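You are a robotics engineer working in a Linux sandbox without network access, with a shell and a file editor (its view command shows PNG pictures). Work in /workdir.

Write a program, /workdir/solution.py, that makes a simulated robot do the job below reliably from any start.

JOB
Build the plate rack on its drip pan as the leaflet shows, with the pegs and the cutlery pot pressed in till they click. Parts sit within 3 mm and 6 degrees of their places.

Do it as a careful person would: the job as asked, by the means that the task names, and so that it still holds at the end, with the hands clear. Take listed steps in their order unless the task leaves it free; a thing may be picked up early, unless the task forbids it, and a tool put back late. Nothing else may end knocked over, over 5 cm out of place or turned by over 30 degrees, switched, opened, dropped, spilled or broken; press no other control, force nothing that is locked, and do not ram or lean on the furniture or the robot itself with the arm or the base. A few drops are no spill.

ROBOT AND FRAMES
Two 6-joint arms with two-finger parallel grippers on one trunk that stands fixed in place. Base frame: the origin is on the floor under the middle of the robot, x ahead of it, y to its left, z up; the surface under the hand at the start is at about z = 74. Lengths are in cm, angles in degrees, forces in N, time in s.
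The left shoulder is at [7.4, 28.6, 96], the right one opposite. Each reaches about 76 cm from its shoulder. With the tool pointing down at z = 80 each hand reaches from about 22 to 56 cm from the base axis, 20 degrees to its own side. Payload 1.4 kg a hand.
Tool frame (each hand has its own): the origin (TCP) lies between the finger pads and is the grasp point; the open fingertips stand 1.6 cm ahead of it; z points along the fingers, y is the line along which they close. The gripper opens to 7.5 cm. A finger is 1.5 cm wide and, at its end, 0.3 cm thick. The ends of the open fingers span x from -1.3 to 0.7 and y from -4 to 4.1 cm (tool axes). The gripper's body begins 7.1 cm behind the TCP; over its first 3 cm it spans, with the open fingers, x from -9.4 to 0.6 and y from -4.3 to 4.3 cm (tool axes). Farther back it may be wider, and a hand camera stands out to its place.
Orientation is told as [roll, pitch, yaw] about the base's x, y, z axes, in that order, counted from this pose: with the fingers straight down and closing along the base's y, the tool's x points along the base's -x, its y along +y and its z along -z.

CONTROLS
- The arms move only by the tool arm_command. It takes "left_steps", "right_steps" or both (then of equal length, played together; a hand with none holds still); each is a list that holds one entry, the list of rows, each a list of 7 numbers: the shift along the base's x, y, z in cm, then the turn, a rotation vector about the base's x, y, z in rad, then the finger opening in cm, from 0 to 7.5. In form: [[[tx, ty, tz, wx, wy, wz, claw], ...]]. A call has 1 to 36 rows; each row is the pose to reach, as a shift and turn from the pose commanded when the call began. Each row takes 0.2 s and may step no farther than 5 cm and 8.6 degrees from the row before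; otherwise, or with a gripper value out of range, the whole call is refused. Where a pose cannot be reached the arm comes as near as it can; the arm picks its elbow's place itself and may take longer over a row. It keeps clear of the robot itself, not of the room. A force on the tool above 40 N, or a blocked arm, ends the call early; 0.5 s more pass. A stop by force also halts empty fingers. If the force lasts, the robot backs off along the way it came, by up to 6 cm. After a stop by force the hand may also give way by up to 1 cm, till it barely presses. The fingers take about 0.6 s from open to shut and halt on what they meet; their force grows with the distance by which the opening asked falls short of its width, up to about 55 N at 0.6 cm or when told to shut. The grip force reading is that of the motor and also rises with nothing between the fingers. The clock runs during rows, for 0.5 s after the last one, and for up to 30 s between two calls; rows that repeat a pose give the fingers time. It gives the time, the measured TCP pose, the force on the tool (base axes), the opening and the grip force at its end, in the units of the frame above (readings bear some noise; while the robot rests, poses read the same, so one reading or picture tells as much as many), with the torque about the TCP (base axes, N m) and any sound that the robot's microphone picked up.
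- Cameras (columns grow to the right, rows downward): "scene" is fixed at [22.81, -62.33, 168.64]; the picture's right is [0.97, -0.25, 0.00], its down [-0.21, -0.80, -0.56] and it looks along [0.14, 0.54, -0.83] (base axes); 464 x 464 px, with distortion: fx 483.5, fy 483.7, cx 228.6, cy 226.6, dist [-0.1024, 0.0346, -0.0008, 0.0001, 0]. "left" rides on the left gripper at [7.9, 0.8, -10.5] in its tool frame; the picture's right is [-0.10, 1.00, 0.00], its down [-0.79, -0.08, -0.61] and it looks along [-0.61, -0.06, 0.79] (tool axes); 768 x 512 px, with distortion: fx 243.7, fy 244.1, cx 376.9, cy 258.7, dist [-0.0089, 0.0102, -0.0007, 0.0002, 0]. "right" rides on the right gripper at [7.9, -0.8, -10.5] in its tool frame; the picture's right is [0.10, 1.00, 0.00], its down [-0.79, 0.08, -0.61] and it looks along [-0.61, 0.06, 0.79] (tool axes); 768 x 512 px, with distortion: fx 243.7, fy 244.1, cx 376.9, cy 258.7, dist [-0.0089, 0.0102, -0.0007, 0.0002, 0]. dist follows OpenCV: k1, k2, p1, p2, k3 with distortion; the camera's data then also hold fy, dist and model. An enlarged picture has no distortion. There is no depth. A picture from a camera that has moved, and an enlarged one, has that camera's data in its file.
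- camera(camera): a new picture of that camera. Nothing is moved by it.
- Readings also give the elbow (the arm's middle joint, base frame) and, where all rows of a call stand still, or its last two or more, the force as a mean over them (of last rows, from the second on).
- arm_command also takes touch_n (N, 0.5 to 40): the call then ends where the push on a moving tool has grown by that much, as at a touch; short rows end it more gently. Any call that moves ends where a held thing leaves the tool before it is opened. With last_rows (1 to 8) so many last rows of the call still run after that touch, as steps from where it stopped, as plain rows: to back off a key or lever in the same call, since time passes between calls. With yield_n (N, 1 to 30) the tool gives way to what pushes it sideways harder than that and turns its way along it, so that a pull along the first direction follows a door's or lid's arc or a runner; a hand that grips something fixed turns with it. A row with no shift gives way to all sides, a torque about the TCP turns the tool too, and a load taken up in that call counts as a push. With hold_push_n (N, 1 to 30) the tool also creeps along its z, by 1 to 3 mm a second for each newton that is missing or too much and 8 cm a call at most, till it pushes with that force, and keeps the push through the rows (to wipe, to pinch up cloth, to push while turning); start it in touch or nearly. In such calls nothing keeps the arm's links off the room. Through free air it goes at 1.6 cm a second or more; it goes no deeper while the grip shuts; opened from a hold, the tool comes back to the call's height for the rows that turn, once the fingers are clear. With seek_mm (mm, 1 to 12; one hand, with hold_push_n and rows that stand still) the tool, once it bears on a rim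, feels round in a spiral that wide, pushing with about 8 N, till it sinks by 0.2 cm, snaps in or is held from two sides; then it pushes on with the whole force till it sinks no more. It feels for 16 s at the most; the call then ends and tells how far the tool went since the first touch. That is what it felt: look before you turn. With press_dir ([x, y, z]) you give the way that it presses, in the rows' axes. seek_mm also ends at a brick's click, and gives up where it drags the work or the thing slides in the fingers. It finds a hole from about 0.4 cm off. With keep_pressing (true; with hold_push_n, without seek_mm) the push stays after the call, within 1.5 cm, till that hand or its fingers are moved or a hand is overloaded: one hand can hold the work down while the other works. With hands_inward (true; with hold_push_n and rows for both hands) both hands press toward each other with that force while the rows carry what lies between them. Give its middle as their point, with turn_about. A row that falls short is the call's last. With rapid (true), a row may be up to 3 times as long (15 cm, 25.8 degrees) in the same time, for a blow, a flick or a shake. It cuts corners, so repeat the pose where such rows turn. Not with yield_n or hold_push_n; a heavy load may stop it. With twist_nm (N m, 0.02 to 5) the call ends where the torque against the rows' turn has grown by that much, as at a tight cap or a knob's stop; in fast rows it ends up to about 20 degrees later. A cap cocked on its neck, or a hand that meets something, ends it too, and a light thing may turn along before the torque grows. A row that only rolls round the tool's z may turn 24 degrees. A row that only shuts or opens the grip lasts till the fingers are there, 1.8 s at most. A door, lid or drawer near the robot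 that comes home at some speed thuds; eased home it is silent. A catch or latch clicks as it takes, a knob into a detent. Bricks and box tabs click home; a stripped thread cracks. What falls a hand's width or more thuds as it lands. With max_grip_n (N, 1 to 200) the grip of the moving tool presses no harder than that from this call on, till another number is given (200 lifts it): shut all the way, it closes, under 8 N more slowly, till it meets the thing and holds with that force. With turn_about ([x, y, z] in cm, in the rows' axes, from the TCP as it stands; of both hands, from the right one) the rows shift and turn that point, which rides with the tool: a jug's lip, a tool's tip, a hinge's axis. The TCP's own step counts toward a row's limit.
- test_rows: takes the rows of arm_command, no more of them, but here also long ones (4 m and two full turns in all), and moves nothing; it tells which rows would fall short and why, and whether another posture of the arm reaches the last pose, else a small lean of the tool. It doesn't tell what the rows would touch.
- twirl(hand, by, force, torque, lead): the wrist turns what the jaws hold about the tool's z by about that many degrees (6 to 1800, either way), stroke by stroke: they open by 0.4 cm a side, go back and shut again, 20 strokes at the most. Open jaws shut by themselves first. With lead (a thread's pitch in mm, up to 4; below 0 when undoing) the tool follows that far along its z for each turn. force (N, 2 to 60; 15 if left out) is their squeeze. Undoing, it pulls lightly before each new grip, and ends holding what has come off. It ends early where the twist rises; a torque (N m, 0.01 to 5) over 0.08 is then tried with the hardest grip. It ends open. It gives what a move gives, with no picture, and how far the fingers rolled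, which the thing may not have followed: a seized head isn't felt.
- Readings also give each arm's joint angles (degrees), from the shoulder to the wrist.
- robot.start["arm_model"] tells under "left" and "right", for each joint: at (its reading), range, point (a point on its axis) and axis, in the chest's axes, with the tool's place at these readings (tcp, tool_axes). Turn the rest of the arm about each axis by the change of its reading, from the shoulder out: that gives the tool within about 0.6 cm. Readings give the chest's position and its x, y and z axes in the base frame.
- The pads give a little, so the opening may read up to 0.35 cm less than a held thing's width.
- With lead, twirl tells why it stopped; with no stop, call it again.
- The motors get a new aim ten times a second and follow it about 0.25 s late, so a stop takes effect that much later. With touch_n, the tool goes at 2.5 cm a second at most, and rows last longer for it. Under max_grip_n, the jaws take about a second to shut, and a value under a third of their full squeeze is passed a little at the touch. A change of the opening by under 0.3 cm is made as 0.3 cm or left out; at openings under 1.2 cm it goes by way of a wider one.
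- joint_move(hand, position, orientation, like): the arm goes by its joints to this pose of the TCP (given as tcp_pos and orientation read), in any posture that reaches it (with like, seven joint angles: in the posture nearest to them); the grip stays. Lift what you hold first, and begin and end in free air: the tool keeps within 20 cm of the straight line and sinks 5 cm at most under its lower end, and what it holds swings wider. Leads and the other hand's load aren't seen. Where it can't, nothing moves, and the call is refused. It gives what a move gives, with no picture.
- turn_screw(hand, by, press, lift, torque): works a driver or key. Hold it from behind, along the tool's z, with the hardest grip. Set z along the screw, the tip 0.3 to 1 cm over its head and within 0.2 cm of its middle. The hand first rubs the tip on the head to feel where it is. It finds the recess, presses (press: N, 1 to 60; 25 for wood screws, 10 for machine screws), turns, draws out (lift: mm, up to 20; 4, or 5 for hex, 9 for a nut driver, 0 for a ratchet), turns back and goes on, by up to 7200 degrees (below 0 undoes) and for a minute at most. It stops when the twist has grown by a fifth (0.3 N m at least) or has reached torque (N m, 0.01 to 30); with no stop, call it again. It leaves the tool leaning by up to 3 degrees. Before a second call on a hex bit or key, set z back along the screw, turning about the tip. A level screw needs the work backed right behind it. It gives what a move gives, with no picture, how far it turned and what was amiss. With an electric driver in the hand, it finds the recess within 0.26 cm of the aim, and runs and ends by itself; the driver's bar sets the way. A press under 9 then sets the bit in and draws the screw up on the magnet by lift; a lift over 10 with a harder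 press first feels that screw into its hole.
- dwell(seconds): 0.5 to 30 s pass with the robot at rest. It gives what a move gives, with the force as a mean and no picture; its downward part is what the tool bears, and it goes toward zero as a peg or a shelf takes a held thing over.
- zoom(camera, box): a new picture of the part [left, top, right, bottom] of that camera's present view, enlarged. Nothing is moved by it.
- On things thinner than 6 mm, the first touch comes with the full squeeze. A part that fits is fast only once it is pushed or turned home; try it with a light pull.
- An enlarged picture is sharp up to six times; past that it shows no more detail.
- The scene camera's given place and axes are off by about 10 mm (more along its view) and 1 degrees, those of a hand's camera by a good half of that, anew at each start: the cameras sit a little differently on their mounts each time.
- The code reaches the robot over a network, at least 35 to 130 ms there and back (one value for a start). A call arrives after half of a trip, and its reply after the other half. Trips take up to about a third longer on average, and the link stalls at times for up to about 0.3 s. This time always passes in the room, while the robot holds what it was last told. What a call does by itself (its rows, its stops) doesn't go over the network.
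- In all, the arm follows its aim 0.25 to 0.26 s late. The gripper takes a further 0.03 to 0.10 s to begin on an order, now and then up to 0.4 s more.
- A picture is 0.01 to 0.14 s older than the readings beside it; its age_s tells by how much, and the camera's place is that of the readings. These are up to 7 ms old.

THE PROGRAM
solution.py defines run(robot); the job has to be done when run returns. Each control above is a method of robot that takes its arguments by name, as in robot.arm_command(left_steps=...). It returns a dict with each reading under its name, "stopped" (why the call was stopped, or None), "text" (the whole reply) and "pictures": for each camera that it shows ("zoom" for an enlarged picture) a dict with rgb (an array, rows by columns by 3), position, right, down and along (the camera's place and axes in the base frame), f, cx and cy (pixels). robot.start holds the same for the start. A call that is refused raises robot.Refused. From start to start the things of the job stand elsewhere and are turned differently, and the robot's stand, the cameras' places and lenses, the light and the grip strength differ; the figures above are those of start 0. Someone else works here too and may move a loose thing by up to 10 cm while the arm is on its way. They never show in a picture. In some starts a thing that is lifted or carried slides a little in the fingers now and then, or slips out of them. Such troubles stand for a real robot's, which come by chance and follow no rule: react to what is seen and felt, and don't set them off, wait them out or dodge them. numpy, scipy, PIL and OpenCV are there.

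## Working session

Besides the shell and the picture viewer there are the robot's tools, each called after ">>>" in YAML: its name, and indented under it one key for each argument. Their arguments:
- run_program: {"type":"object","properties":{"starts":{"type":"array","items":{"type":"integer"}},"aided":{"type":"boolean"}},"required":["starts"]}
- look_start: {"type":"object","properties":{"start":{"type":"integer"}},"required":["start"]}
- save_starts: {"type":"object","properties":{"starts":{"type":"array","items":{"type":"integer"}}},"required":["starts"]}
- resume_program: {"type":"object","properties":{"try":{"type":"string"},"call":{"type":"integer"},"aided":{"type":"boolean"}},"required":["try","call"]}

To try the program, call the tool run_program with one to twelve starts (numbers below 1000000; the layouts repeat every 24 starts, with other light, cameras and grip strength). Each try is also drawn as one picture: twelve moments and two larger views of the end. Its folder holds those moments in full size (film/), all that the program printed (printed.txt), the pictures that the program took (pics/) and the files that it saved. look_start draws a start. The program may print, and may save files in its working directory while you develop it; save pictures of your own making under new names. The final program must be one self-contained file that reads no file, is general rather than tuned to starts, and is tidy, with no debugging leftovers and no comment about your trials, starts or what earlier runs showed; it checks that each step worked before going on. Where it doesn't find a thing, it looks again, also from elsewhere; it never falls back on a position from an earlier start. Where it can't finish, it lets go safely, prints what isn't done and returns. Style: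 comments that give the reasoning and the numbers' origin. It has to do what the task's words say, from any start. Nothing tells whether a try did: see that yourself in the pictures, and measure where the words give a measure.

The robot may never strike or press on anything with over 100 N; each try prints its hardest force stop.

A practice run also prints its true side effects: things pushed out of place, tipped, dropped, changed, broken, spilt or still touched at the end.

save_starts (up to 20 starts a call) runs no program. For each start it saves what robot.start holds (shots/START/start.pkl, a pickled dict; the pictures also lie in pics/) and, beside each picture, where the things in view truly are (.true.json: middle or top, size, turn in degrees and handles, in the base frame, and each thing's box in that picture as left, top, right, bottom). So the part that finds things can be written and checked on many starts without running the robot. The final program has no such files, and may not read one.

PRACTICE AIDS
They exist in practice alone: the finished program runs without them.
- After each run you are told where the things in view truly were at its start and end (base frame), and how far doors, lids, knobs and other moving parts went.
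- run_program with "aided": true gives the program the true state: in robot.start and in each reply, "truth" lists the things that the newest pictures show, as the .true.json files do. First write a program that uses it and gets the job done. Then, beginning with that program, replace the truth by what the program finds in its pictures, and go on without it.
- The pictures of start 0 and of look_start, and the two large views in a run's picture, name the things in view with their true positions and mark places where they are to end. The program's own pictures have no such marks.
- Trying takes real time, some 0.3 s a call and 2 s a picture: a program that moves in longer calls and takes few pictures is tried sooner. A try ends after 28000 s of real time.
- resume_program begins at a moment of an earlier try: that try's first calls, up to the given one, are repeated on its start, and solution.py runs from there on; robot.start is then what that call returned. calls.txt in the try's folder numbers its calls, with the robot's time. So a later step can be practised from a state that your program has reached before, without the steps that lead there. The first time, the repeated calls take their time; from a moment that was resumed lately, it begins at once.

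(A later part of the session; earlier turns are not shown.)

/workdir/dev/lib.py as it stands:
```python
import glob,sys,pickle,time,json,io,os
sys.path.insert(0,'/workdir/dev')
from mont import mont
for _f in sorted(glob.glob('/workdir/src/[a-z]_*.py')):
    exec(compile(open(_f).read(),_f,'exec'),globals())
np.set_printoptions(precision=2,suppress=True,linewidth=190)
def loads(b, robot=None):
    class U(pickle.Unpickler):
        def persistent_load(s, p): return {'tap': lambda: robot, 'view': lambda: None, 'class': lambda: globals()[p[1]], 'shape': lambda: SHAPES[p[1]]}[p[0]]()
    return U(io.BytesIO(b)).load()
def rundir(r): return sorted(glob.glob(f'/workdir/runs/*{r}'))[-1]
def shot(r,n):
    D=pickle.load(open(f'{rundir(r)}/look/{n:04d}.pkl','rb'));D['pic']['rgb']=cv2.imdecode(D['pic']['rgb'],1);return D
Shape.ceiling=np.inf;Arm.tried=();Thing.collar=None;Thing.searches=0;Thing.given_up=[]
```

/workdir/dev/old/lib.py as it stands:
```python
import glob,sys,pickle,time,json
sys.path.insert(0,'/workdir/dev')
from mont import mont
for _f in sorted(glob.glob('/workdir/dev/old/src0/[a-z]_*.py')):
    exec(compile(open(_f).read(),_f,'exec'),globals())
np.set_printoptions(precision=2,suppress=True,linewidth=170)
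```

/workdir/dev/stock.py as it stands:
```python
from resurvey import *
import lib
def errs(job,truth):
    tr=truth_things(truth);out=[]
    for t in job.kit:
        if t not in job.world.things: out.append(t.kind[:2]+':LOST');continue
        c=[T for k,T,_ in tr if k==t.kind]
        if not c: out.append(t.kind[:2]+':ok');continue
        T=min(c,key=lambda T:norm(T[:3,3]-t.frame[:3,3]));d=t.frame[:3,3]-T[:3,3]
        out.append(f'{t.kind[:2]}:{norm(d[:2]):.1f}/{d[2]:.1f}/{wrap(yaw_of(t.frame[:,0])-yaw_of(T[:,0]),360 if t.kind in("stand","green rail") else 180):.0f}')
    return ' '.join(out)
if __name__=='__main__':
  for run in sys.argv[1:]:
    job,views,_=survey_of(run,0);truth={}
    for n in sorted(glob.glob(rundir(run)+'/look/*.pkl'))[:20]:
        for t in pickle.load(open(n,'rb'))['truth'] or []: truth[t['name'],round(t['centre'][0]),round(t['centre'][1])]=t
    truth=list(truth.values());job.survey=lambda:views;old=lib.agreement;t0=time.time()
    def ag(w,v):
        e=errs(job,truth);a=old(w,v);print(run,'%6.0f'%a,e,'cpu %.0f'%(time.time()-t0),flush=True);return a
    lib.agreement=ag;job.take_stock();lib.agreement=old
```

```bash
cd /workdir; cat src/f_arm.py src/h_grasp.py
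```

```text
# ---------------------------------------------------------------------------------------------
# One arm: its errors, its moves and its camera
# ---------------------------------------------------------------------------------------------

# The true pose differs from the read one by: joint offsets; a wobble of the joints that changes
# as they move; sag under weight; a step of the arm's base; and a step of the camera's mount.
# The priors are the task's figures, shared out as fits to pictures of the kit share them out.
OFFSETS, WOBBLE, SAG, BASE, MOUNT = slice(0, 6), slice(6, 12), slice(12, 19), slice(19, 25), slice(25, 31)
WOBBLE_SPREAD = np.radians([0.12, 0.1, 0.1, 0.15, 0.15, 0.15])
PLAY = math.radians(0.14)  # the first joint's wobble is its backlash, this much to either side
ARM_PRIOR = block_diag(np.diag(np.radians([0.8, 0.8, 0.8, 1.8, 2.2, 2.8]) ** 2), np.diag(WOBBLE_SPREAD ** 2),
                       np.diag(np.radians([0.1, 0.15, 0.4, 0.8, 0.2, 0.2, 0.2]) ** 2),
                       spread(0.5, (0.8, 1.0, 0)), spread(0.6, 0.6))
FULL_OPEN = 7.5
# The joints are springs: N m per rad that they trail their aim, from the readings under a push.
STIFFNESS = np.degrees([2.0, 6.2, 7.0, 0.23, 0.18, 0.1])
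# Parts of the camera's picture to enlarge: all that the gripper leaves free, and the work at the fingertips.
WIDE, CLOSE = [84, 0, 684, 400], [168, 0, 600, 288]
AFAR, AFAR_RAY = [276, 132, 492, 276], (0, -0.22, 1)  # the other hand's work, and that part's middle in the camera's axes


class Failed(Exception):
    """A step did not work out; the job looks again and tries anew."""


class Unreachable(Failed):
    """A move was not made, or not all of it, but nothing was touched."""


class Missing(Failed):
    """The places of these things are in doubt, and they have to be sought anew."""

    def __init__(self, things, why=None):
        super().__init__(why or "the " + " and the ".join(thing.kind for thing in things) + " did not show where expected")
        self.things = things


class Arm:
    def __init__(self, robot, side, world):
        self.robot, self.side, self.world = robot, side, world
        self.linkage = Linkage(robot.start["arm_model"][side], np.array(robot.start["chest position"]))
        self.errors, self.slot, self.q = np.zeros(len(ARM_PRIOR)), None, np.zeros(6)
        self.load = np.zeros(6)  # N m on the joints from what the hand pushes on
        world.enter(self, ARM_PRIOR)
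        self.take(robot.start)
        self.given_mount = inv(self.read) @ camera_pose(robot.start["pictures"][side])
        self.aim = self.read     # what the present command would read in free air, on average
        self.opening, self.clicks = FULL_OPEN, 0
        self.tried = []          # tool poses that were tried for the part in hand and have not served

    # -- From readings to true poses and back

    def sag_slopes(self, q):
        """Joint turns per sag number: four joints flex with their load, three lie on one side of their play."""
        torque = (self.linkage.weight_torques(q) + self.load)[..., None] * np.eye(6)
        return np.concatenate([torque[..., 1:5], np.tanh(torque[..., 3:] / 0.1)], -1)

    def joint_errors(self, q):
        return self.errors[OFFSETS] + self.errors[WOBBLE] + self.sag_slopes(q) @ self.errors[SAG]

    def amend(self, step):
        self.errors = self.errors + step
        self.stance = nudged(pose(self.linkage.base), self.errors[BASE]) @ pose(-self.linkage.base)
        self.true_q = self.q + self.joint_errors(self.q)
        self.tool = self.stance @ self.linkage.chain(self.true_q)[0]

    @property
    def mount(self):
        return nudged(self.given_mount, self.errors[MOUNT])

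    @property
    def eye(self):
        return self.tool @ self.mount

    @property
    def pose(self):
        return self.tool

    @property
    def shape(self):
        return Balls(hand_balls(self.width))

    def tool_slopes(self):
        jacobian, out = self.linkage.jacobian(self.true_q), np.zeros((6, len(self.errors)))
        out[:, OFFSETS] = out[:, WOBBLE] = jacobian
        out[:, SAG], out[:, BASE] = jacobian @ self.sag_slopes(self.q), carried(self.tool[:3, 3] - self.linkage.base)
        return out

    def mount_slopes(self):
        out = np.zeros((6, len(self.errors)))
        out[:, MOUNT] = in_axes(self.tool)
        return out

    def joints_for(self, tools):
        """The joint readings at which the tool truly has these poses."""
        q = self.linkage.joints(inv(self.stance) @ tools)
        return q - self.joint_errors(q - self.errors[OFFSETS])

    def tools_at(self, q):
        return self.stance @ self.linkage.chain(q + self.joint_errors(q))[0]

    def rewobble(self, keep, fresh, mean):
        slot, step = self.slot[WOBBLE], np.zeros(len(self.errors))
        self.world.remap(slot, self.world.wide(slot, keep * np.eye(6)), np.diag(fresh ** 2))
        step[WOBBLE] = mean - self.errors[WOBBLE]
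        self.amend(step)

    def unsettle(self, keep, size=1.0):
        """Part of the wobble is drawn anew, `size` times as wide as in free air."""
        self.rewobble(keep, math.sqrt(1 - keep ** 2) * size * WOBBLE_SPREAD, keep * self.errors[WOBBLE])

    def take(self, reply):
        orientation = Rotation.from_euler("xyz", reply[self.side + "_orientation"], degrees=True).as_matrix()
        self.read = pose(reply[self.side + "_tcp_pos"], orientation @ FINGERS_DOWN)
        self.width = reply[self.side + "_grip_width"]
        self.force = np.array(reply.get(self.side + "_mean force") or reply[self.side + "_ft_force"], float)
        turned, self.q = self.linkage.joints(self.read) - self.q, self.linkage.joints(self.read)
        # The wobble is mostly new after the joints have turned by 20 degrees.
        keep = np.full(6, 0.93 * math.exp(-norm(turned) / 0.35))
        fresh, mean = np.sqrt(1 - keep ** 2) * WOBBLE_SPREAD, keep * self.errors[WOBBLE]
        # No weight loads the first joint, so in a slow turn its link stays put till the motor has crossed the play.
        left = self.errors[WOBBLE][0] - turned[0]
        keep[0], fresh[0], mean[0] = (0, WOBBLE_SPREAD[0], 0) if abs(turned[0]) > 12 * PLAY else (
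            0.95 if abs(left) < PLAY else 0.3, 0.3 * PLAY, np.clip(left, -PLAY, PLAY))
        self.rewobble(keep, fresh, mean)

    # -- Moves

    def send(self, steps, opening=None, free=True):
        """Play steps from the commanded pose. Each move lands about 0.6 mm off by chance and keeps about
        half of the last one's miss, so a reading in free air counts for 0.6 in what the aim is taken to be."""
        self.opening = float(np.clip(self.opening if opening is None else opening, 0, FULL_OPEN))
        rows = [[*map(float, step), self.opening] for step in steps]
        reply = self.robot.arm_command(**{self.side + "_steps": [rows]})
        self.take(reply)
        miss, balked = gap(self.read, nudged(self.aim, steps[-1])), "out of reach" in reply["text"]
        self.aim = nudged(nudged(self.aim, steps[-1]), miss * (1 if reply["stopped"] or balked else 0.6 * free))
        self.clicks += any("heard" in line and ("snap" in line or "click" in line) for line in reply["text"].splitlines())
        if reply["stopped"]:
            self.load = np.zeros(6)  # the robot has backed off
            raise Failed(f"the {self.side} arm stopped: {reply['stopped']}")
        if balked and norm(miss[:3]) > 0.5:
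            raise Unreachable(f"the {self.side} arm fell short")

    def follow(self, legs, pace=3.5):
        """Go along legs of joint readings at up to `pace` cm a row. The arm lags a quarter of a
        second and would cut corners, so each leg starts and ends slowly."""
        poses = []
        for leg in [np.r_[[self.linkage.joints(self.aim)], legs[0][1:]], *legs[1:]]:
            tools = self.linkage.chain(leg)[0]
            steps = np.array([gap(b, a) for a, b in zip(tools, tools[1:])])
            run = np.r_[0, np.cumsum(np.maximum(norm(steps[:, :3]) / pace, norm(steps[:, 3:]) / 0.125))]
            speeds = np.minimum(1, np.arange(1, math.ceil(run[-1]) + 3) * 0.4)
            at = np.cumsum(np.minimum(speeds, speeds[::-1]))
            poses.extend(self.linkage.chain(np.array([np.interp(at * run[-1] / at[-1], run, q) for q in leg.T]).T)[0])
        start = self.aim
        for first in range(0, len(poses), 36):
            self.send([gap(tool, start) for tool in poses[first:first + 36]], free=first + 36 >= len(poses))
            start = poses[first:first + 36][-1]

    def line(self, tool, pace=2.0):
        """Move the tool straight toward a true pose, as far as the joints allow. Tells whether they allow all of it."""
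        step = gap(tool, self.tool)
        leg = self.joints_for(np.array([nudged(self.tool, step * part) for part in np.linspace(0, 1, 12)]))
        slack = self.linkage.slack(leg)
        count = np.cumprod(slack >= min(0.5, slack[0])).sum()
        if count > 1:
            self.follow([leg[:count]], pace)
        return count == len(leg)

    def steer(self, tool, free=True):
        """A short, slow step to a true pose, and a rest. The first joint's motor takes up its play where the
        link has to turn, and else waits in the middle of it. The aim allows for the springs' giving way to the load."""
        q = self.joints_for(tool)
        q[0] += self.errors[WOBBLE][0] + np.clip(3 * (q[0] - self.q[0]), -PLAY, PLAY)
        step = gap(self.linkage.chain(q - self.load / STIFFNESS)[0], self.aim)
        count = min(35, 2 + int(max(norm(step[:3]) / 0.5, norm(step[3:]) / 0.05)))
        self.send([step * part for part in [*np.linspace(0, 1, count + 1)[1:], 1]], free=free)

    def settle(self, tool, within):
        """Bring the tool's point to within so many cm of its place, or as near as two steps get."""
        for _ in range(2):
            if norm(gap(tool, self.tool)[:3]) > within:
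                self.steer(tool)

    def push(self, tool, force, through):
        """Hold the tool at its true pose against an upward force on the line through a point."""
        before, self.load = self.load, self.linkage.push_torques(self.q, force, through)
        try:
            self.steer(tool, free=False)
        except Unreachable:  # the aim did not get there, so the springs are at least as taut as before
            self.load, self.aim = before, self.linkage.chain(self.q - before / STIFFNESS)[0]
            raise

    def grip(self, opening):
        self.send([np.zeros(6)], opening, free=False)

    # -- The camera

    def picture(self, box):
        view = View(next(iter(self.robot.zoom(camera=self.side, box=box)["pictures"].values())), self.eye)
        view.arm, view.q = self, self.q
        return view


# ---------------------------------------------------------------------------------------------
# Ways to hold the parts, and to pass them from hand to hand
# ---------------------------------------------------------------------------------------------

LIFT, BACK = 3.0, 7.0  # cm that a part rises to come free, and that the empty hand comes from along its fingers
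HAND_OVER = 3.0        # what passing a part costs, in the units of the other costs
FORCES = (7, 13, 18, 22, 26, 30, 34)  # N to press with, one after the other; the task gives 6 to 30 for a push fit


class Handling:
    """How a kind of part is held: the least and the most that the fingers span on it, how much
    wider they open, the turns about its z that leave it looking the same, and the grasps. Each
    grasp is the tool's pose in the part's frame, with a cost for carrying and one for fitting."""

    def __init__(self, widths, spare, spins, grasps):
        self.widths, self.opening = widths, min(FULL_OPEN, max(widths) + spare)
        self.spins = np.array([pose(rotation=yawed(spin)) for spin in spins])
        self.grasps, self.carrying, self.fitting = (np.array(column) for column in zip(*grasps))

    def fills(self, width):
        """Whether the fingers may be holding such a part; the pads give by up to 0.35 cm."""
        return min(self.widths) - 0.5 < width < max(self.widths) + 0.3

    def fits(self, grasp):
        """Whether the fingers come from far enough above the part to fit it."""
        return grasp[2, 2] < -0.3


def from_above(x, heading, lean, tips):
    """A tool pose over the point x of a part's length, with the fingertips' lowest corner at the height `tips`."""
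    tilt = math.radians(lean)
    return tool_pose([x, 0, tips + 1.6 * math.cos(tilt) + 0.6 * abs(math.sin(tilt))], heading, lean)


def bar_grasps(reach):
    """Across the bar, with the fingertips 5 mm above its underside."""
    return [(from_above(x, heading, lean, 0.5), 0.02 * abs(lean - 10) + 0.012 * x * x, 0.01 * abs(lean - 10) + 0.05 * abs(x))
            for heading in (0, 180) for x in np.linspace(-reach, reach, 9) for lean in (-25, -12, 0, 10, 20, 30, 40, 48)]


def fallen_grasps(size, xs):
    """For a bar that lies on its side, clear of any pins. The other hand has to take it over."""
    return [(inv(on_side(size, side)) @ from_above(x, heading, lean, 0.6), 1 + 0.02 * abs(lean - 10), np.inf)
            for side in (-1, 1) for heading in (0, 180) for x in xs for lean in (-12, 10, 35)]


def pin_grasps():
    """A foot that lies across the way of the arm, too far off for a steep hand or too near the chest, by a pin."""
    return [(tool_pose([x, 0, FOOT[2] + 0.7], heading, lean) @ pose((-0.3, 0, -1.2)),
             2.0 + 0.02 * abs(lean) + 0.2 * abs(x), 1.0 + 0.1 * abs(x))
            for x in PIN_X for heading in (60, 90, 120) for lean in (-35, -22, -10, 5, 25, 35, 45)]


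def upright_grasps(heights, leans):
    """From above. At a lean of 11 degrees the softest joint, the wrist's pitch, stands right over the push."""
    return [(tool_pose([0, 0, z], 0, lean), 0.15 * k, 0.02 * abs(lean - 15) + 0.0006 * (lean - 15) ** 2)
            for k, z in enumerate(heights) for lean in leans]


def side_grasps(heights, radius):
    """For a round part that lies, with the fingertips 2.5 mm above what it lies on or higher.
    They don't serve to press it home, so the other hand has to take it over."""
    tools = [(from_above(0, 0, lean, max(-1.6, 0.25 - radius)), 0.3 + 0.02 * abs(lean - 10)) for lean in (-15, 0, 15, 30, 42)]
    return [(pose(z * UP, turn([0, side * math.pi / 2, 0])) @ tool, cost, np.inf)
            for z in heights for side in (-1, 1) for tool, cost in tools]


BARS, ROUND = ("foot", "plain rail", "green rail"), range(0, 360, 10)
LEANS = (-12, 0, 15, 25, 33, 40, 46, 52, 57, 62)
HANDLING = {
    "foot": Handling([2 * PIN_RADIUS, FOOT[1]], 1.8, (0, 180), bar_grasps(8) + pin_grasps() + fallen_grasps(FOOT, (-3.4, 3.4))),
    "plain rail": Handling(RAIL[1:], 1.8, (0, 180), bar_grasps(12) + fallen_grasps(RAIL, (-5, 0, 5))),
    "green rail": Handling(RAIL[1:], 1.8, (0,), bar_grasps(12) + fallen_grasps(RAIL, (-5, 0, 5))),
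    "long peg": Handling([2 * PEG_RADIUS], 1.9, ROUND,
                         upright_grasps((7.5, 9.2), LEANS) + side_grasps((1.2, 2.6, 4.8, 7, 8.4, 9.8), PEG_RADIUS)),
    "short peg": Handling([2 * PEG_RADIUS, 2 * CAP_RADIUS], 1.7, ROUND,
                          upright_grasps([PEG_HEIGHT["short peg"] - CAP_HEIGHT / 2], LEANS)
                          + side_grasps((1.2, 3, 5.8), PEG_RADIUS)),
    "pot": Handling([2 * POT_RADIUS], 1.7, ROUND, upright_grasps((6.6, 7.6), LEANS[:7]) + side_grasps((2.2, 4, 6.5), POT_RADIUS)),
}


def backed(tools, distance):
    return tools @ pose(-distance * UP)


def strain(arm, tools, margin=1.0):
    """A cost for nearness to the joints' limits and for a bent wrist; inf where out of reach."""
    q = arm.joints_for(tools)
    slack = arm.linkage.slack(q)
    return np.where(slack > 4 * margin, 6 / np.maximum(slack, 3) + 0.3 * norm(q[..., 4:]), np.inf)


def tightness(clearance):
    return np.where(clearance > 0.2, 0.3 / np.maximum(clearance, 0.2), np.inf)


def blindness(arm, tools, points):
    """A cost for the share of a part's points that the chest hides from the hand's camera; inf
    if it hides the table at the fingertips as they come in or when they are there."""
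    eyes = (np.array([tools, backed(tools, BACK)]) @ arm.mount)[..., :3, 3]
    hidden = np.mean([CHEST.hides(np.tile(point - [1, 0, 1], (len(tools), 1)), eyes[0]) for point in points], 0)
    return np.where(np.any([CHEST.hides(tools[:, :3, 3] - [1.5, 0, 2.5], eye) for eye in eyes], 0), np.inf, 6 * hidden)


def pushing_aims(arm, tools, force, through):
    """The joint readings to command for a push. With a leaning hand they aim several cm beyond its pose."""
    q = arm.joints_for(tools)
    return q - arm.linkage.push_torques(q, force, through) / STIFFNESS


def feebleness(arm, tools, through):
    """A cost for each of the hardest pushes that the robot would decline, its aim being in the chest or out of range."""
    aims = np.array([pushing_aims(arm, tools, force, through) for force in FORCES[-3:]])
    free = np.array([nearness(CHEST, arm.linkage.chain(q)[0], hand_balls(FULL_OPEN)[-8:]) for q in aims])
    return [8, 2, 0.5] @ ((free < 0.5) | (arm.linkage.slack(aims) < 0))


def stances(arm, room, kind, frame, grasps, margin=1.0, pressed=False, aside=0):
    """For each grasp of a part that rests at this pose: the cost of its best spin, and that spin.
    Plans keep the full margins, so that a grasp that turns out a little off still serves. With
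    `aside` the open fingers come down that far off the part's middle, to miss something beside it."""
    how, centred = HANDLING[kind], frame @ HANDLING[kind].spins @ grasps[:, None]
    tools, hand = centred @ pose((0, aside, 0)), hand_balls(how.opening)
    passed = np.array([tools, raised(tools, LIFT / 2), raised(tools, LIFT), backed(tools, BACK / 2), backed(tools, BACK)])
    # The fingers must point down and close about level.
    cost, within = np.full(tools.shape[:2], np.inf), (tools[..., 2, 2] < -0.3) & (abs(tools[..., 2, 1]) < 0.5)
    cost[within] = strain(arm, passed[:, within], margin).max(0) + 3 * abs(tools[within][:, 2, 1])
    within = np.isfinite(cost)
    if within.any():
        free = room.clearance(arm, passed[:, within].reshape(-1, 4, 4), hand).reshape(len(passed), -1).min(0)
        shut = nearness(room, centred[within], hand_balls(max(how.widths) + 0.5))  # nothing else may get between the fingers
        cost[within] += tightness(np.where(shut > 0.05, free, np.minimum(free, shut)) + 0.6 * (1 - margin))
        cost[within] += blindness(arm, tools[within], apply(frame, SHAPES[kind].balls()[::3, :3]))
        if pressed:
            cost[within] += feebleness(arm, tools[within], frame[:3, 3])
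        for tried in arm.tried:  # what failed once is shunned, within about 2 cm and 12 degrees
            off = (tools[within] - tried)[:, :3] / [0.3, 0.3, 0.3, 2]
            cost[within] += 1.5 * np.exp(-(off ** 2).sum((1, 2)))
    return cost.min(1), how.spins[cost.argmin(1)]


def meeting_poses(arm):
    """Tool poses high over the middle of the table, in which an arm can offer a part."""
    side = math.copysign(1, arm.linkage.base[1])
    tools = np.array([tool_pose([x, 4 * side, z], -side * heading, lean) @ pose(rotation=yawed(roll))
                      for x, z in ((31, 100), (38, 102)) for heading in (20, 55, 90) for lean in (15, 40, 65, 90)
                      for roll in (-90, -45, 0, 45, 90)])
    cost = np.maximum(strain(arm, tools), strain(arm, backed(tools, BACK)))
    return tools[cost < 1.2], cost[cost < 1.2]


def takeovers(giver, taker, kind, grasp):
    """The giver holds a part by this grasp. For each meeting pose, and each grasp and spin of the
    taker: the cost of taking it over there. Also returns the meeting poses."""
    how = HANDLING[kind]
    theirs, (meetings, cost) = how.spins @ how.grasps[:, None], meeting_poses(giver)
    hand, free = hand_balls(how.opening), np.full(theirs.shape[:2], FAR)
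    hand = np.r_[hand, hand_balls(min(how.widths))[hand[:, 2] > -4]]
    for mine, other in ((0, 0), (0, 2), (2, 0), (0, BACK), (BACK, 0)):
        tools = inv(backed(grasp, mine)) @ backed(theirs[free > 0.5], other)
        free[free > 0.5] = np.minimum(free[free > 0.5], nearness(Balls(hand), tools, hand))
    out = cost[:, None, None] + 2 * tightness(free - 0.29) + HAND_OVER + how.carrying[:, None]
    for costs, meeting in zip(out, meetings):
        tools = meeting @ inv(grasp) @ theirs[np.isfinite(costs)]
        costs[np.isfinite(costs)] += np.maximum(strain(taker, tools), strain(taker, backed(tools, BACK)))
    return out, meetings
```

```bash
cd /workdir; cat dev/refind.py; cat tmp/ed.py; cat dev/build.py; ls runs | tr '\n' ' '
```

```text
from stock import *
def show_candidates(line):
    old=lib.rating
    def rating(world,thing,vs,room):
        del line[:];f0=thing.frame.copy();r=old(world,thing,vs,room)
        if r>float(os.environ.get('MIN',.25)): print('    cand %.2f'%r,f0[:3,3],'%.0f'%yaw_of(f0[:,0]),'->',thing.frame[:3,3],'%.0f'%yaw_of(thing.frame[:,0]),'z',thing.frame[:3,2],' '.join(line[:9]))
        del line[:];return r
    lib.rating=rating
if __name__=='__main__':
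    first=int(sys.argv[2]);job,views,truth=survey_of(sys.argv[1],first);line=trace();kinds=sys.argv[3:]
    if first==0:
        for t in job.kit[:2]: job.seek(t,views)
        review(job.world,views)
    show_candidates(line)
    for t in job.lost():
        if kinds and t.kind not in kinds: continue
        t0=time.time();job.seek(t,views);print(t.kind,t in job.world.things,t.frame[:3,3] if t.frame is not None else None,'cpu %.0f'%(time.time()-t0))
    for t in truth or []: print('truth',t['name'],t['centre'],t['yaw'],t['tilt']) if 'peg' not in t['name'] or t['tilt']>8 else 0
    ims=[draw(job.world,v) for v in replay(views)];mont(ims[:int(os.environ.get('N',20))],'/workdir/tmp/a.png',4,.5,[v.n for v in views])
def ed(f,*pairs):
    p='/workdir/'+(f if '.' in f else 'src/'+f+'.py');s=open(p).read()
    for a,b in zip(pairs[::2],pairs[1::2]):
        assert s.count(a)==1,(f,s.count(a),a)
        s=s.replace(a,b)
    open(p,'w').write(s)
def cut(f,a,b,new):
    """replace from marker a up to (not including) marker b (None = end)"""
    p='/workdir/'+(f if '.' in f else 'src/'+f+'.py');s=open(p).read();assert s.count(a)==1,(f,s.count(a),a)
    i=s.index(a);j=s.index(b,i) if b else len(s)
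    open(p,'w').write(s[:i]+new+s[j:])
import sys,glob
src=''.join(open(f).read() for f in sorted(glob.glob('/workdir/src/[a-z]_*.py')))
mode=sys.argv[1];opt=dict(a.split('=',1) for a in sys.argv[2:]);opt={k:int(v) if v.isdigit() else v for k,v in opt.items()}
if 'resume' in opt: opt['resume']=glob.glob('/workdir/'+opt['resume'])[0]
if mode!='final':
    src+=open('/workdir/dev/hooks.py').read()+f'OPT={opt!r}\n'
open('/workdir/solution.py','w').write(src);compile(src,'s','exec');print(mode,len(src.splitlines()),'lines',opt)
016_start0 016_start3 016_start5 016_start7 016_start8 016_start9 017_start9 018_start9 019_start9 020_start5 021_start24 021_start26 021_start28 021_start29 021_start30 021_start34 022_start24 022_start26 022_start28 022_start29 022_start30 022_start34 023_start25 023_start27 023_start28 023_start29 023_start30 023_start31 023_start32 023_start33 023_start34 023_start35 023_start48 023_start50 024_start72 024_start73 024_start74 024_start75 024_start76 024_start77 024_start78 024_start79 024_start80 024_start81 024_start82 024_start83 025_start12 025_start13 025_start14 025_start15 025_start16 025_start17 025_start18 025_start19 025_start20 025_start21 025_start22 025_start23 026_start100 026_start101 026_start102 026_start103 026_start104 026_start105 026_start106 026_start107 026_start108 026_start109 026_start110 026_start111 
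```

```bash
cd /workdir/dev; export OMP_NUM_THREADS=1 OPENBLAS_NUM_THREADS=1; cat stock.py; time MIN=.3 python refind.py 026_start101 626 pot
```

```text
from resurvey import *
import lib
def errs(job,truth):
    tr=truth_things(truth);out=[]
    for t in job.kit:
        if t not in job.world.things: out.append(t.kind[:2]+':LOST');continue
        c=[T for k,T,_ in tr if k==t.kind]
        if not c: out.append(t.kind[:2]+':ok');continue
        T=min(c,key=lambda T:norm(T[:3,3]-t.frame[:3,3]));d=t.frame[:3,3]-T[:3,3]
        out.append(f'{t.kind[:2]}:{norm(d[:2]):.1f}/{d[2]:.1f}/{wrap(yaw_of(t.frame[:,0])-yaw_of(T[:,0]),360 if t.kind in("stand","green rail") else 180):.0f}')
    return ' '.join(out)
if __name__=='__main__':
  for run in sys.argv[1:]:
    job,views,_=survey_of(run,0);truth={}
    for n in sorted(glob.glob(rundir(run)+'/look/*.pkl'))[:20]:
        for t in pickle.load(open(n,'rb'))['truth'] or []: truth[t['name'],round(t['centre'][0]),round(t['centre'][1])]=t
    truth=list(truth.values());job.survey=lambda:views;old=lib.agreement;t0=time.time()
    def ag(w,v):
        e=errs(job,truth);a=old(w,v);print(run,'%6.0f'%a,e,'cpu %.0f'%(time.time()-t0),flush=True);return a
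    lib.agreement=ag;job.take_stock();lib.agreement=old
    cand 0.32 [ 30.21 -15.29  77.3 ] 180 -> [ 28.69 -14.88  76.45] 174 z [-0.96  0.21  0.17] 633l+37/41:2.13 645r-32/39:0.55 655r-25/44:0.41 629l+37/51:0.33
    cand 0.31 [ 25.28 -11.16  77.3 ] -80 -> [ 26.65 -12.06  77.24] 93 z [-0.01 -1.   -0.03] 633l+41/47:1.51 645r+35/52:0.47 655r-26/1:0.41 629l+38/39:0.08
    cand 0.38 [ 22.06 -13.86  77.3 ] -20 -> [ 24.96 -13.86  77.73] 168 z [ 0.98 -0.08 -0.18] 633l+56/68:3.27 645r-31/28:0.61 655r-32/31:0.22 629l+44/51:0.21
    cand 0.33 [ 27.76 -16.24  77.3 ] 100 -> [ 27.01 -16.25  78.52] -83 z [-0.01  0.94 -0.35] 645r+45/23:1.13 631l+37/11:0.27 653r+51/35:0.36 655r+51/41:0.35
    cand 0.34 [ 28.08 -10.29  75.85] -120 -> [ 27.29 -10.58  74.44] -121 z [-0.07 -0.69  0.72] 645r+37/32:1.42 631l-31/31:0.42 653r+48/37:0.56 655r+43/38:0.34
    cand 0.42 [ 27.22 -11.97  77.03] -100 -> [26.88 -9.15 76.5 ] -100 z [-0.01 -0.92  0.39] 629l+43/49:2.60 645r+47/43:0.78 631l+43/46:0.52 655r+48/51:0.30 633l+61/49:0.14 647r+54/63:0.16 649r+58/58:0.11 653r+56/84:0.11
    cand 0.31 [ 26.19 -15.72  83.02] 180 -> [ 25.7  -14.42  82.79] 180 z [ 0.21  0.02 -0.98] 629l+34/35:1.59 645r-28/31:1.05 631l+40/40:1.55 655r+33/46:0.60
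    cand 0.33 [ 26.21 -15.85  83.02] -160 -> [ 26.7  -15.95  80.4 ] -160 z [ 0.03 -0.09 -1.  ] 629l+48/46:2.36 645r+36/28:0.29 631l+39/39:0.24 655r+40/31:0.65
    cand 0.31 [ 26.28 -15.96  83.02] -140 -> [ 26.32 -14.32  82.2 ] -140 z [ 0.14 -0.08 -0.99] 629l+35/37:1.31 645r-33/16:0.83 631l+38/38:0.78 655r+33/46:0.66
    cand 0.39 [ 26.37 -16.04  83.02] -120 -> [ 26.47 -14.36  81.3 ] -122 z [ 0.12 -0.28 -0.95] 629l+51/58:2.80 645r+38/44:0.33 631l+40/40:0.11 655r+37/48:0.14
    cand 0.33 [ 26.49 -16.08  83.02] -100 -> [ 26.85 -15.63  79.95] -100 z [-0.03  0.05 -1.  ] 629l+52/57:3.13 645r+33/28:0.81 631l+39/39:0.29 655r+34/31:0.64
    cand 0.35 [ 26.84 -15.96  83.02] -40 -> [ 26.62 -15.65  80.56] -40 z [ 0.04  0.09 -0.99] 629l+49/39:2.03 645r+37/44:1.51 631l+42/42:0.51 655r+41/28:0.47
    cand 0.31 [ 26.9  -15.85  83.02] -20 -> [ 26.82 -15.53  80.47] -20 z [ 0.01  0.04 -1.  ] 629l+48/43:2.08 645r+37/25:1.42 631l+41/41:0.57 655r+36/23:0.44
    cand 0.33 [ 26.92 -15.72  83.02] -0 -> [ 26.77 -15.87  80.12] -0 z [ 0.03  0.07 -1.  ] 629l+50/39:1.94 645r+33/26:0.95 631l+39/39:0.61 655r+36/37:0.67
    cand 0.35 [ 26.9  -15.6   83.02] 20 -> [ 26.76 -16.33  80.36] 20 z [ 0.04 -0.01 -1.  ] 629l+49/44:2.02 645r-33/34:0.98 631l+40/40:0.56 655r+43/35:1.16
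    cand 0.32 [ 26.74 -15.4   83.02] 60 -> [ 26.75 -15.73  80.62] 60 z [ 0.04  0.03 -1.  ] 629l+49/37:1.79 645r+39/31:1.37 631l-33/33:0.24 655r+36/27:0.51
    cand 0.35 [ 26.62 -15.36  83.02] 80 -> [ 26.71 -14.3   81.23] 80 z [ 0.   -0.31 -0.95] 629l+46/52:2.36 645r+38/36:0.28 631l+38/38:0.53 655r-33/38:0.27
    cand 0.33 [ 26.49 -15.36  83.02] 100 -> [ 26.41 -13.32  81.98] 101 z [-0.05 -0.34 -0.94] 629l+46/53:2.53 645r-28/29:0.56 631l+38/38:0.76 655r-29/46:0.68
    cand 0.31 [ 26.37 -15.4   83.02] 120 -> [ 26.55 -14.39  81.33] 121 z [-0.04 -0.3  -0.95] 629l+44/42:2.37 645r-32/27:0.26 631l+40/40:0.52 655r-31/33:0.62
    cand 0.41 [ 26.28 -15.49  83.02] 140 -> [ 26.51 -14.33  81.13] 141 z [ 0.11 -0.28 -0.95] 629l+51/60:2.38 645r+36/45:0.27 631l+39/39:0.07 655r+35/50:0.11 633l+39/45:0.32 647r-29/41:0.15 653r+42/46:0.20
    cand 0.41 [ 26.21 -15.6   83.02] 160 -> [ 26.46 -14.2   81.19] 161 z [ 0.12 -0.28 -0.95] 629l+51/56:2.42 645r+39/44:0.16 631l+42/42:0.17 655r+36/56:0.13 633l+37/42:0.33 647r-26/42:0.26 653r+39/47:0.11
    cand 0.36 [ 25.89 -19.47  80.58] -100 -> [ 26.71 -16.91  80.01] -100 z [ 0.    0.91 -0.42] 629l+52/38:2.58 645r+48/17:0.48 631l+48/34:0.18 655r+54/34:0.12
    cand 0.36 [ 28.46 -12.42  80.58] 60 -> [ 26.63 -13.9   80.55] 60 z [-0.49 -0.72 -0.49] 629l+38/59:2.38 645r-31/39:0.23 631l+39/53:0.94 655r-29/39:0.55
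    cand 0.38 [ 27.22 -11.97  80.58] 80 -> [ 26.7  -13.64  80.46] 81 z [-0.08 -0.8  -0.6 ] 629l+47/59:1.68 645r-31/39:0.41 631l+37/54:0.28 655r-29/46:0.47
    cand 0.33 [ 25.89 -11.97  80.58] 100 -> [ 25.34 -13.5   81.92] 100 z [ 0.09 -0.83 -0.55] 629l+37/55:2.17 645r-29/48:0.21 631l+38/38:0.37 655r-22/21:1.28
    cand 0.36 [ 24.65 -12.42  80.58] 120 -> [ 26.04 -12.47  80.92] 118 z [ 0.67 -0.67 -0.32] 629l+36/59:1.59 645r+37/47:0.76 631l-28/46:0.24 655r-29/38:0.17
    cand 0.43 [ 26.97 -13.35  82.94] 80 -> [ 26.58 -13.48  80.99] 80 z [ 0.1  -0.63 -0.77] 629l+51/56:1.85 645r+36/57:0.22 631l+38/52:0.12 655r-31/60:0.18 633l+37/47:0.57 647r-25/43:0.34 653r+36/40:0.23
    cand 0.40 [ 26.14 -13.35  82.94] 100 -> [ 26.44 -13.78  81.53] 100 z [ 0.05 -0.63 -0.77] 629l+42/63:1.23 645r-31/50:0.07 631l+37/40:0.61 655r-29/63:0.07 633l+40/57:0.16 647r-26/38:0.22 653r+37/49:0.20
    cand 0.40 [ 25.35 -13.63  82.94] 120 -> [ 26.54 -13.79  80.47] 122 z [ 0.08 -0.73 -0.68] 629l+49/51:2.28 645r-31/48:0.68 631l+35/59:0.39 655r-33/63:0.10 633l+47/58:0.53 647r-24/39:0.38 653r+36/49:0.52
pot True [ 26.58 -13.48  80.99] cpu 15
real	0m17.299s
user	0m17.132s
sys	0m0.379s
```

```bash
cd /workdir; cat dev/hooks.py; grep -n "^\[\|find\|STOP" runs/026_start110/log.txt | head -80
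```

```text
# ======================================================================= development hooks
import os, re, copy, traceback, pickle, time, io
np.set_printoptions(precision=2, suppress=True, linewidth=170)
LOG = open('log.txt', 'w'); CALLS = []
def say(*a): print(*a, file=LOG, flush=True)
def deg(s): return s * [1, 1, 1, 57.3, 57.3, 57.3]
class Tap:
    def __init__(s, r, n=0): s.r = r; s.start = r.start; s.Refused = r.Refused; s.n = n; s.truth = r.start.get('truth'); s.t = 0; s.dropping = False; s.drops = 0; s.dice = np.random.default_rng(int(r.start['pictures']['left']['rgb'].sum()))
    def __getattr__(s, name):
        def call(**k):
            rows = next(iter(k.values()))[0] if name == 'arm_command' else []
            if s.dropping and len(rows) > 7 and rows[0][6] == 0:
                key = next(iter(k)); at = int(s.dice.integers(1, min(len(rows) - 3, 9))); s.dropping = False; s.drops += 1
                s.r.arm_command(**{key: [[r[:6] + [0.0 if i < at else s.drop_width] for i, r in enumerate(rows[:at + 3])]]}); s.n += 1
                out = s.r.arm_command(**{key: [[[0.0] * 7]]}); s.n += 1; out['stopped'] = f'forced drop in row {at}'; say(f'  [{s.n}] FORCED DROP row {at}')
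                return out
            out = getattr(s.r, name)(**k); s.n += 1; s.truth = out.get('truth') or s.truth; s.t = out.get('t', s.t)
            CALLS.append((name, k, {a: b for a, b in out.items() if a != 'pictures'}))
            for p in (out.get('pictures') or {}).values(): s.pic = p
            snd = [l for l in out['text'].split('\n') if re.search('sound|heard|click|thud|short|slid|slip|reach', l)]
            if out.get('stopped') or snd: say(f'  [{s.n}] STOP/SOUND', out.get('stopped'), snd)
            return out
        return call
class Pk(pickle.Pickler):
    def persistent_id(s, o):
        if isinstance(o, Tap): return ('tap',)
        if isinstance(o, View): return ('view',)
        if isinstance(o, type) and globals().get(o.__name__) is o and o.__module__ == Thing.__module__: return ('class', o.__name__)
        if isinstance(o, Shape):
            for k, v in SHAPES.items():
                if v is o: return ('shape', k)
def dumps(o):
    f = io.BytesIO(); Pk(f, 2).dump(o); return f.getvalue()
def loads(b, robot=None):
    class U(pickle.Unpickler):
        def persistent_load(s, p): return {'tap': lambda: robot, 'view': lambda: None, 'class': lambda: globals()[p[1]], 'shape': lambda: SHAPES[p[1]]}[p[0]]()
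    return U(io.BytesIO(b)).load()
def draw(world, view, things=None):
    im = view.rgb.copy()
    for t in things or world.things:
        rows = world.outline(view, t)(t.pose)
        for p in view.project(apply(t.pose, rows[:, :3])): cv2.circle(im, tuple(int(x) for x in np.round(p * 4)), 3, (255, 0, 0) if t.holder else (0, 0, 255), -1, cv2.LINE_AA, 2)
    return im
def brief(x):
    if isinstance(x, Arm): return x.side
    if isinstance(x, Thing): return x.kind
    if isinstance(x, Place): return x.name
    if isinstance(x, np.ndarray) and x.shape == (4, 4): return f'{x[:3, 3].round(1)}z{x[:3, 2].round(2)}'
    if isinstance(x, tuple): return '(' + ' '.join(map(brief, x)) + ')'
    if isinstance(x, (dict, list)): return '..'
    return str(x)
def install(tap):
    os.makedirs('look', exist_ok=True); os.makedirs('snap', exist_ok=True); look = Bench.look; see = World.see; line = []
    def see2(self, thing, view, astray=None, riders=(), firm=False):
        ok = see(self, thing, view, astray, riders, firm); f = thing.last_fit
        if f: line.append(f'{"RK" if riders else thing.kind[:2]}{"*" if thing.holder else ""}{"+" if ok else "-"}{f.support*100:.0f}/{f.marks*100:.0f}:{norm(f.step[:3]):.2f}{"!" if f.surprise > GATE else ""}')
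        return ok
    def look2(self, arm, *a, **k):
        del line[:]; pre = dumps(self); out = look(self, arm, *a, **k); n = tap.n
        say(f'  [{n}] look {arm.side[0]}', ' '.join(line))
        cv2.imwrite(f'look/{n:04d}.jpg', draw(self.world, self.view)[:, :, ::-1], [1, 88])
        pic = dict(tap.pic); pic['rgb'] = cv2.imencode('.jpg', pic['rgb'], [1, 96])[1]
        pickle.dump(dict(pre=pre, post=dumps(self), pic=pic, side=arm.side, truth=tap.truth, args=dumps((a, k))), open(f'look/{n:04d}.pkl', 'wb'))
        return out
    Bench.look = look2; World.see = see2
    def trace(cls, name, snap=False, after=None):
        old = getattr(cls, name)
        def new(self, *a, **k):
            name in ('line_up', 'lower', 'press', 'back_off', 'accept') or say(f'[{tap.n}] t{tap.t:.0f} {name}', *map(brief, a)); t0 = time.process_time()
            if snap:
                open(f'snap/{tap.n:04d}_{name}.pkl', 'wb').write(dumps(self)); pickle.dump(CALLS, open('calls.pkl', 'wb'))
            out = old(self, *a, **k); dt = time.process_time() - t0
            if out is not None or after: say(f'   {name} ->', brief(out), after(self, *a) if after else '', f'cpu {dt:.0f}' if dt > 5 else '')
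            return out
        setattr(cls, name, new)
    off = lambda self, place, thing, *a: str(self.offsets(place, thing).round(2).tolist()) + f' tilt {angle_between(thing.pose[:3, 2], UP):.1f} F {thing.holder.force if thing.holder else ""}'
    trace(Job, 'fetch', True); trace(Job, 'fit', True, off); trace(Job, 'choose'); trace(Job, 'secure_pot', True); trace(Job, 'overlook'); trace(Job, 'post_witness', False, lambda self, place, thing: brief(self.other(thing.holder).tool)); trace(Job, 'recover', True); trace(Job, 'inspect', True); trace(Bench, 'set_down', True); trace(Bench, 'lose'); trace(Bench, 'survey', True)
    trace(Bench, 'pick', False, lambda self, arm, thing, grasp: f'inhand {deg(gap(inv(thing.frame), grasp))} w {arm.width}')
    trace(Bench, 'pass_over', True, lambda self, thing, m, grasp: f'inhand {deg(gap(inv(thing.frame), grasp))} w {thing.holder.width}')
    for name in 'line_up', 'lower', 'press', 'back_off', 'accept': trace(Job, name, False, off)
    push = Arm.push
    def push2(self, tool, force, through):
        push(self, tool, force, through); say(f'  [{tap.n}] push {force} miss {deg(gap(self.tool, tool))} F {self.force}')
    Arm.push = push2
    steer = Arm.steer
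    def steer2(self, tool, free=True):
        m0 = gap(self.tool, tool)[:3]; steer(self, tool, free)
        if not self.load.any(): say(f'  [{tap.n}] steer{"" if free else "*"} {m0} -> {gap(self.tool, tool)[:3]} F {self.force} play {np.degrees(self.errors[6]):.2f}')
    Arm.steer = steer2
    swap = World.swap_if_better
    def swap2(self, thing, view, l):
        out = swap(self, thing, view, l)
        if out: say('  SWAPPED', thing.kind, brief(thing.frame))
        return out
    World.swap_if_better = swap2
    recover = Job.recover; tap.troubles = 0
    def recover2(self, *a, **k):
        tap.troubles += 1
        if tap.troubles > OPT.get('troubles', 99) or time.time() > T0 + 60 * OPT.get('minutes', 999): raise KeyboardInterrupt
        return recover(self, *a, **k)
    Job.recover = recover2
    fetch = Job.fetch
    def fetch2(self, place):
        if time.time() > T0 + 60 * OPT.get('minutes', 999): raise KeyboardInterrupt
        return fetch(self, place)
    Job.fetch = fetch2
    pick = Bench.pick
    def pick2(self, arm, thing, grasp):
        tap.dropping = False; pick(self, arm, thing, grasp)
        odds = OPT.get('drop', 0) * (2 if thing.kind == 'pot' else 1) * (not thing.given_up)
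        tap.dropping = tap.drops < OPT.get('drops', 3) and tap.dice.random() < odds / 100; tap.drop_width = min(7.5, arm.width + 2.5)
    Bench.pick = pick2
    places = leaflet_places
    globals()['leaflet_places'] = lambda *a: [p for p in places(*a) if not p.pressed or re.search(OPT.get('only', ''), p.name)]
    old_find = find
    def find2(world, thing, views, solids):
        t0 = time.process_time(); ok = old_find(world, thing, views, solids); say('  find', thing.kind, ok, brief(thing.frame), f'yaw {yaw_of(thing.frame[:, 0]):.0f}' if ok else '', f'cpu {time.process_time() - t0:.0f}'); return ok
    globals()['find'] = find2
real_run = run; T0 = time.time()
def run(robot):
    RESUME = OPT.get('resume'); tap = Tap(robot, int(os.path.basename(RESUME)[:4]) if RESUME else 0); install(tap)
    try:
        if RESUME:
            job = loads(open(RESUME, 'rb').read(), tap); Job.__new__ = lambda cls, *a: job if a else object.__new__(cls); Job.__init__ = lambda *a: None
            if job.places: Job.plan = lambda self: None
        real_run(tap)
    except BaseException:
        say(traceback.format_exc()); print(traceback.format_exc()[-500:])
    pickle.dump(CALLS, open('calls.pkl', 'wb')); print('end', tap.n, 'calls', round(tap.t), 's', round((time.time() - T0) / 60), 'min')
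1:[0] t0 survey
23:  find pan True [43.3 -0.6 74. ]z[-0.  0.  1.] yaw 90 cpu 6
24:  find stand True [ 40.4 -32.2  74. ]z[0. 0. 1.] yaw -88 cpu 10
25:  find green rail True [36.6 47.2 74.6]z[0.01 0.12 0.99] yaw -20 cpu 7
26:  find plain rail True [34.6 32.8 74.8]z[ 0.   -0.02  1.  ] yaw 176 cpu 9
27:  find plain rail True [39.3 38.  74.8]z[0. 0. 1.] yaw 176 cpu 9
28:  find foot True [41.5 21.3 74.8]z[-0.  0.  1.] yaw 5 cpu 8
29:  find foot True [34.6 27.3 74.6]z[ 0.   -0.01  1.  ] yaw 176 cpu 9
30:  find pot True [ 58.6 -45.1  76.9]z[ 0.55 -0.83 -0.  ] yaw 116 cpu 2
31:  find stand True [ 39.8 -31.4  74. ]z[ 0. -0.  1.] yaw -88 cpu 14
32:  find pan True [42.4 -0.1 74. ]z[0. 0. 1.] yaw 91 cpu 11
33:  find green rail True [35.9 47.4 74.6]z[0.01 0.12 0.99] yaw -20 cpu 15
34:  find plain rail True [38.6 38.3 74.8]z[0.   0.01 1.  ] yaw 176 cpu 17
35:  find plain rail True [34.  33.  74.8]z[ 0.   -0.02  1.  ] yaw 176 cpu 16
36:  find foot True [40.9 21.6 74.6]z[0.01 0.   1.  ] yaw 4 cpu 16
37:  find foot True [34.  27.6 74.6]z[ 0.   -0.01  1.  ] yaw 176 cpu 13
38:  find pot True [ 57.9 -44.9  76.9]z[ 0.55 -0.83 -0.  ] yaw 117 cpu 3
39:[41] t49 secure_pot
40:[41] t49 fetch left foot
41:[41] t49 choose left foot
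43:[41] t49 pick left foot [0.  0.  2.2]z[-0.17  0.   -0.98]
50:[50] t89 fit left foot foot
65:[64] t104 fetch right foot
66:[64] t104 choose right foot
68:[64] t104 pick left foot [0.  0.  2.2]z[ 0.5   0.   -0.87]
76:[73] t114 fit right foot foot
93:[89] t132 fetch back rail
94:[89] t132 choose back rail
96:[89] t132 pick left plain rail [0.  0.  2.2]z[-0.34  0.   -0.94]
103:[97] t144 fit back rail plain rail
130:[123] t170 fetch middle rail
131:[123] t170 choose middle rail
133:[123] t170 pick left plain rail [0.  0.  2.2]z[-0.17  0.   -0.98]
137:  [130] STOP/SOUND stopped in row 4 (left hand): the held thing left the tool; the commanded pose is now the measured one []
138:[130] t181 recover the left arm stopped: stopped in row 4 (left hand): the held thing left the tool; the commanded pose is now the measured one
139:[130] t181 lose plain rail
140:[132] t184 survey
161:  find plain rail True [50.4 -1.4 75.4]z[ 0.21 -0.01  0.98] yaw 91 cpu 7
162:[171] t234 fetch middle rail
163:[171] t234 choose middle rail
164:[171] t234 recover no hand can bring a plain rail to its place
165:[171] t234 lose plain rail
166:[171] t234 survey
187:  find plain rail True [49.8 -0.4 74.7]z[-0.03 -0.01  1.  ] yaw 91 cpu 6
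188:[210] t293 fetch middle rail
189:[210] t293 choose middle rail
190:[210] t293 recover no hand can bring a plain rail to its place
191:[210] t293 lose plain rail
192:[210] t293 survey
214:  find plain rail True [49.6 -0.3 74.4]z[-0.01  0.    1.  ] yaw 91 cpu 12
215:[250] t355 fetch middle rail
216:[250] t355 choose middle rail
218:[250] t355 pick right plain rail [-6.   0.6  2.2]z[ 0.17  0.   -0.98]
226:[259] t380 fit middle rail plain rail
250:[282] t403 fetch front rail
251:[282] t403 choose front rail
253:[282] t403 pick left green rail [0.  0.  2.2]z[ 0.17  0.   -0.98]
259:[290] t417 fit front rail green rail
277:[307] t438 fetch long peg in hole 1 of the back rail
278:[307] t438 choose long peg in hole 1 of the back rail
280:[307] t438 pick right long peg [0.  0.  7.5]z[ 0.    0.54 -0.84]
287:[316] t459 fit long peg in hole 1 of the back rail long peg
289:[318] t464 post_witness long peg in hole 1 of the back rail long peg
294:[323] t471 recover the plain rail did not show where expected
295:[325] t475 survey
316:[365] t532 fetch long peg in hole 1 of the back rail
318:[365] t532 fit long peg in hole 1 of the back rail long peg
320:[367] t538 post_witness long peg in hole 1 of the back rail long peg
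325:[372] t545 recover the plain rail did not show where expected
326:[374] t549 survey
347:[413] t604 fetch long peg in hole 1 of the back rail
349:[413] t604 fit long peg in hole 1 of the back rail long peg
351:[415] t610 post_witness long peg in hole 1 of the back rail long peg
356:[420] t617 recover the plain rail did not show where expected
357:[422] t621 set_down long peg
365:[432] t636 survey
386:[473] t697 lose long peg
388:[473] t697 survey
409:  find long peg True [ 59. -20.  75.]z[-0.57 -0.81 -0.15] yaw 57 cpu 11
410:[512] t754 fetch long peg in hole 1 of the back rail
```

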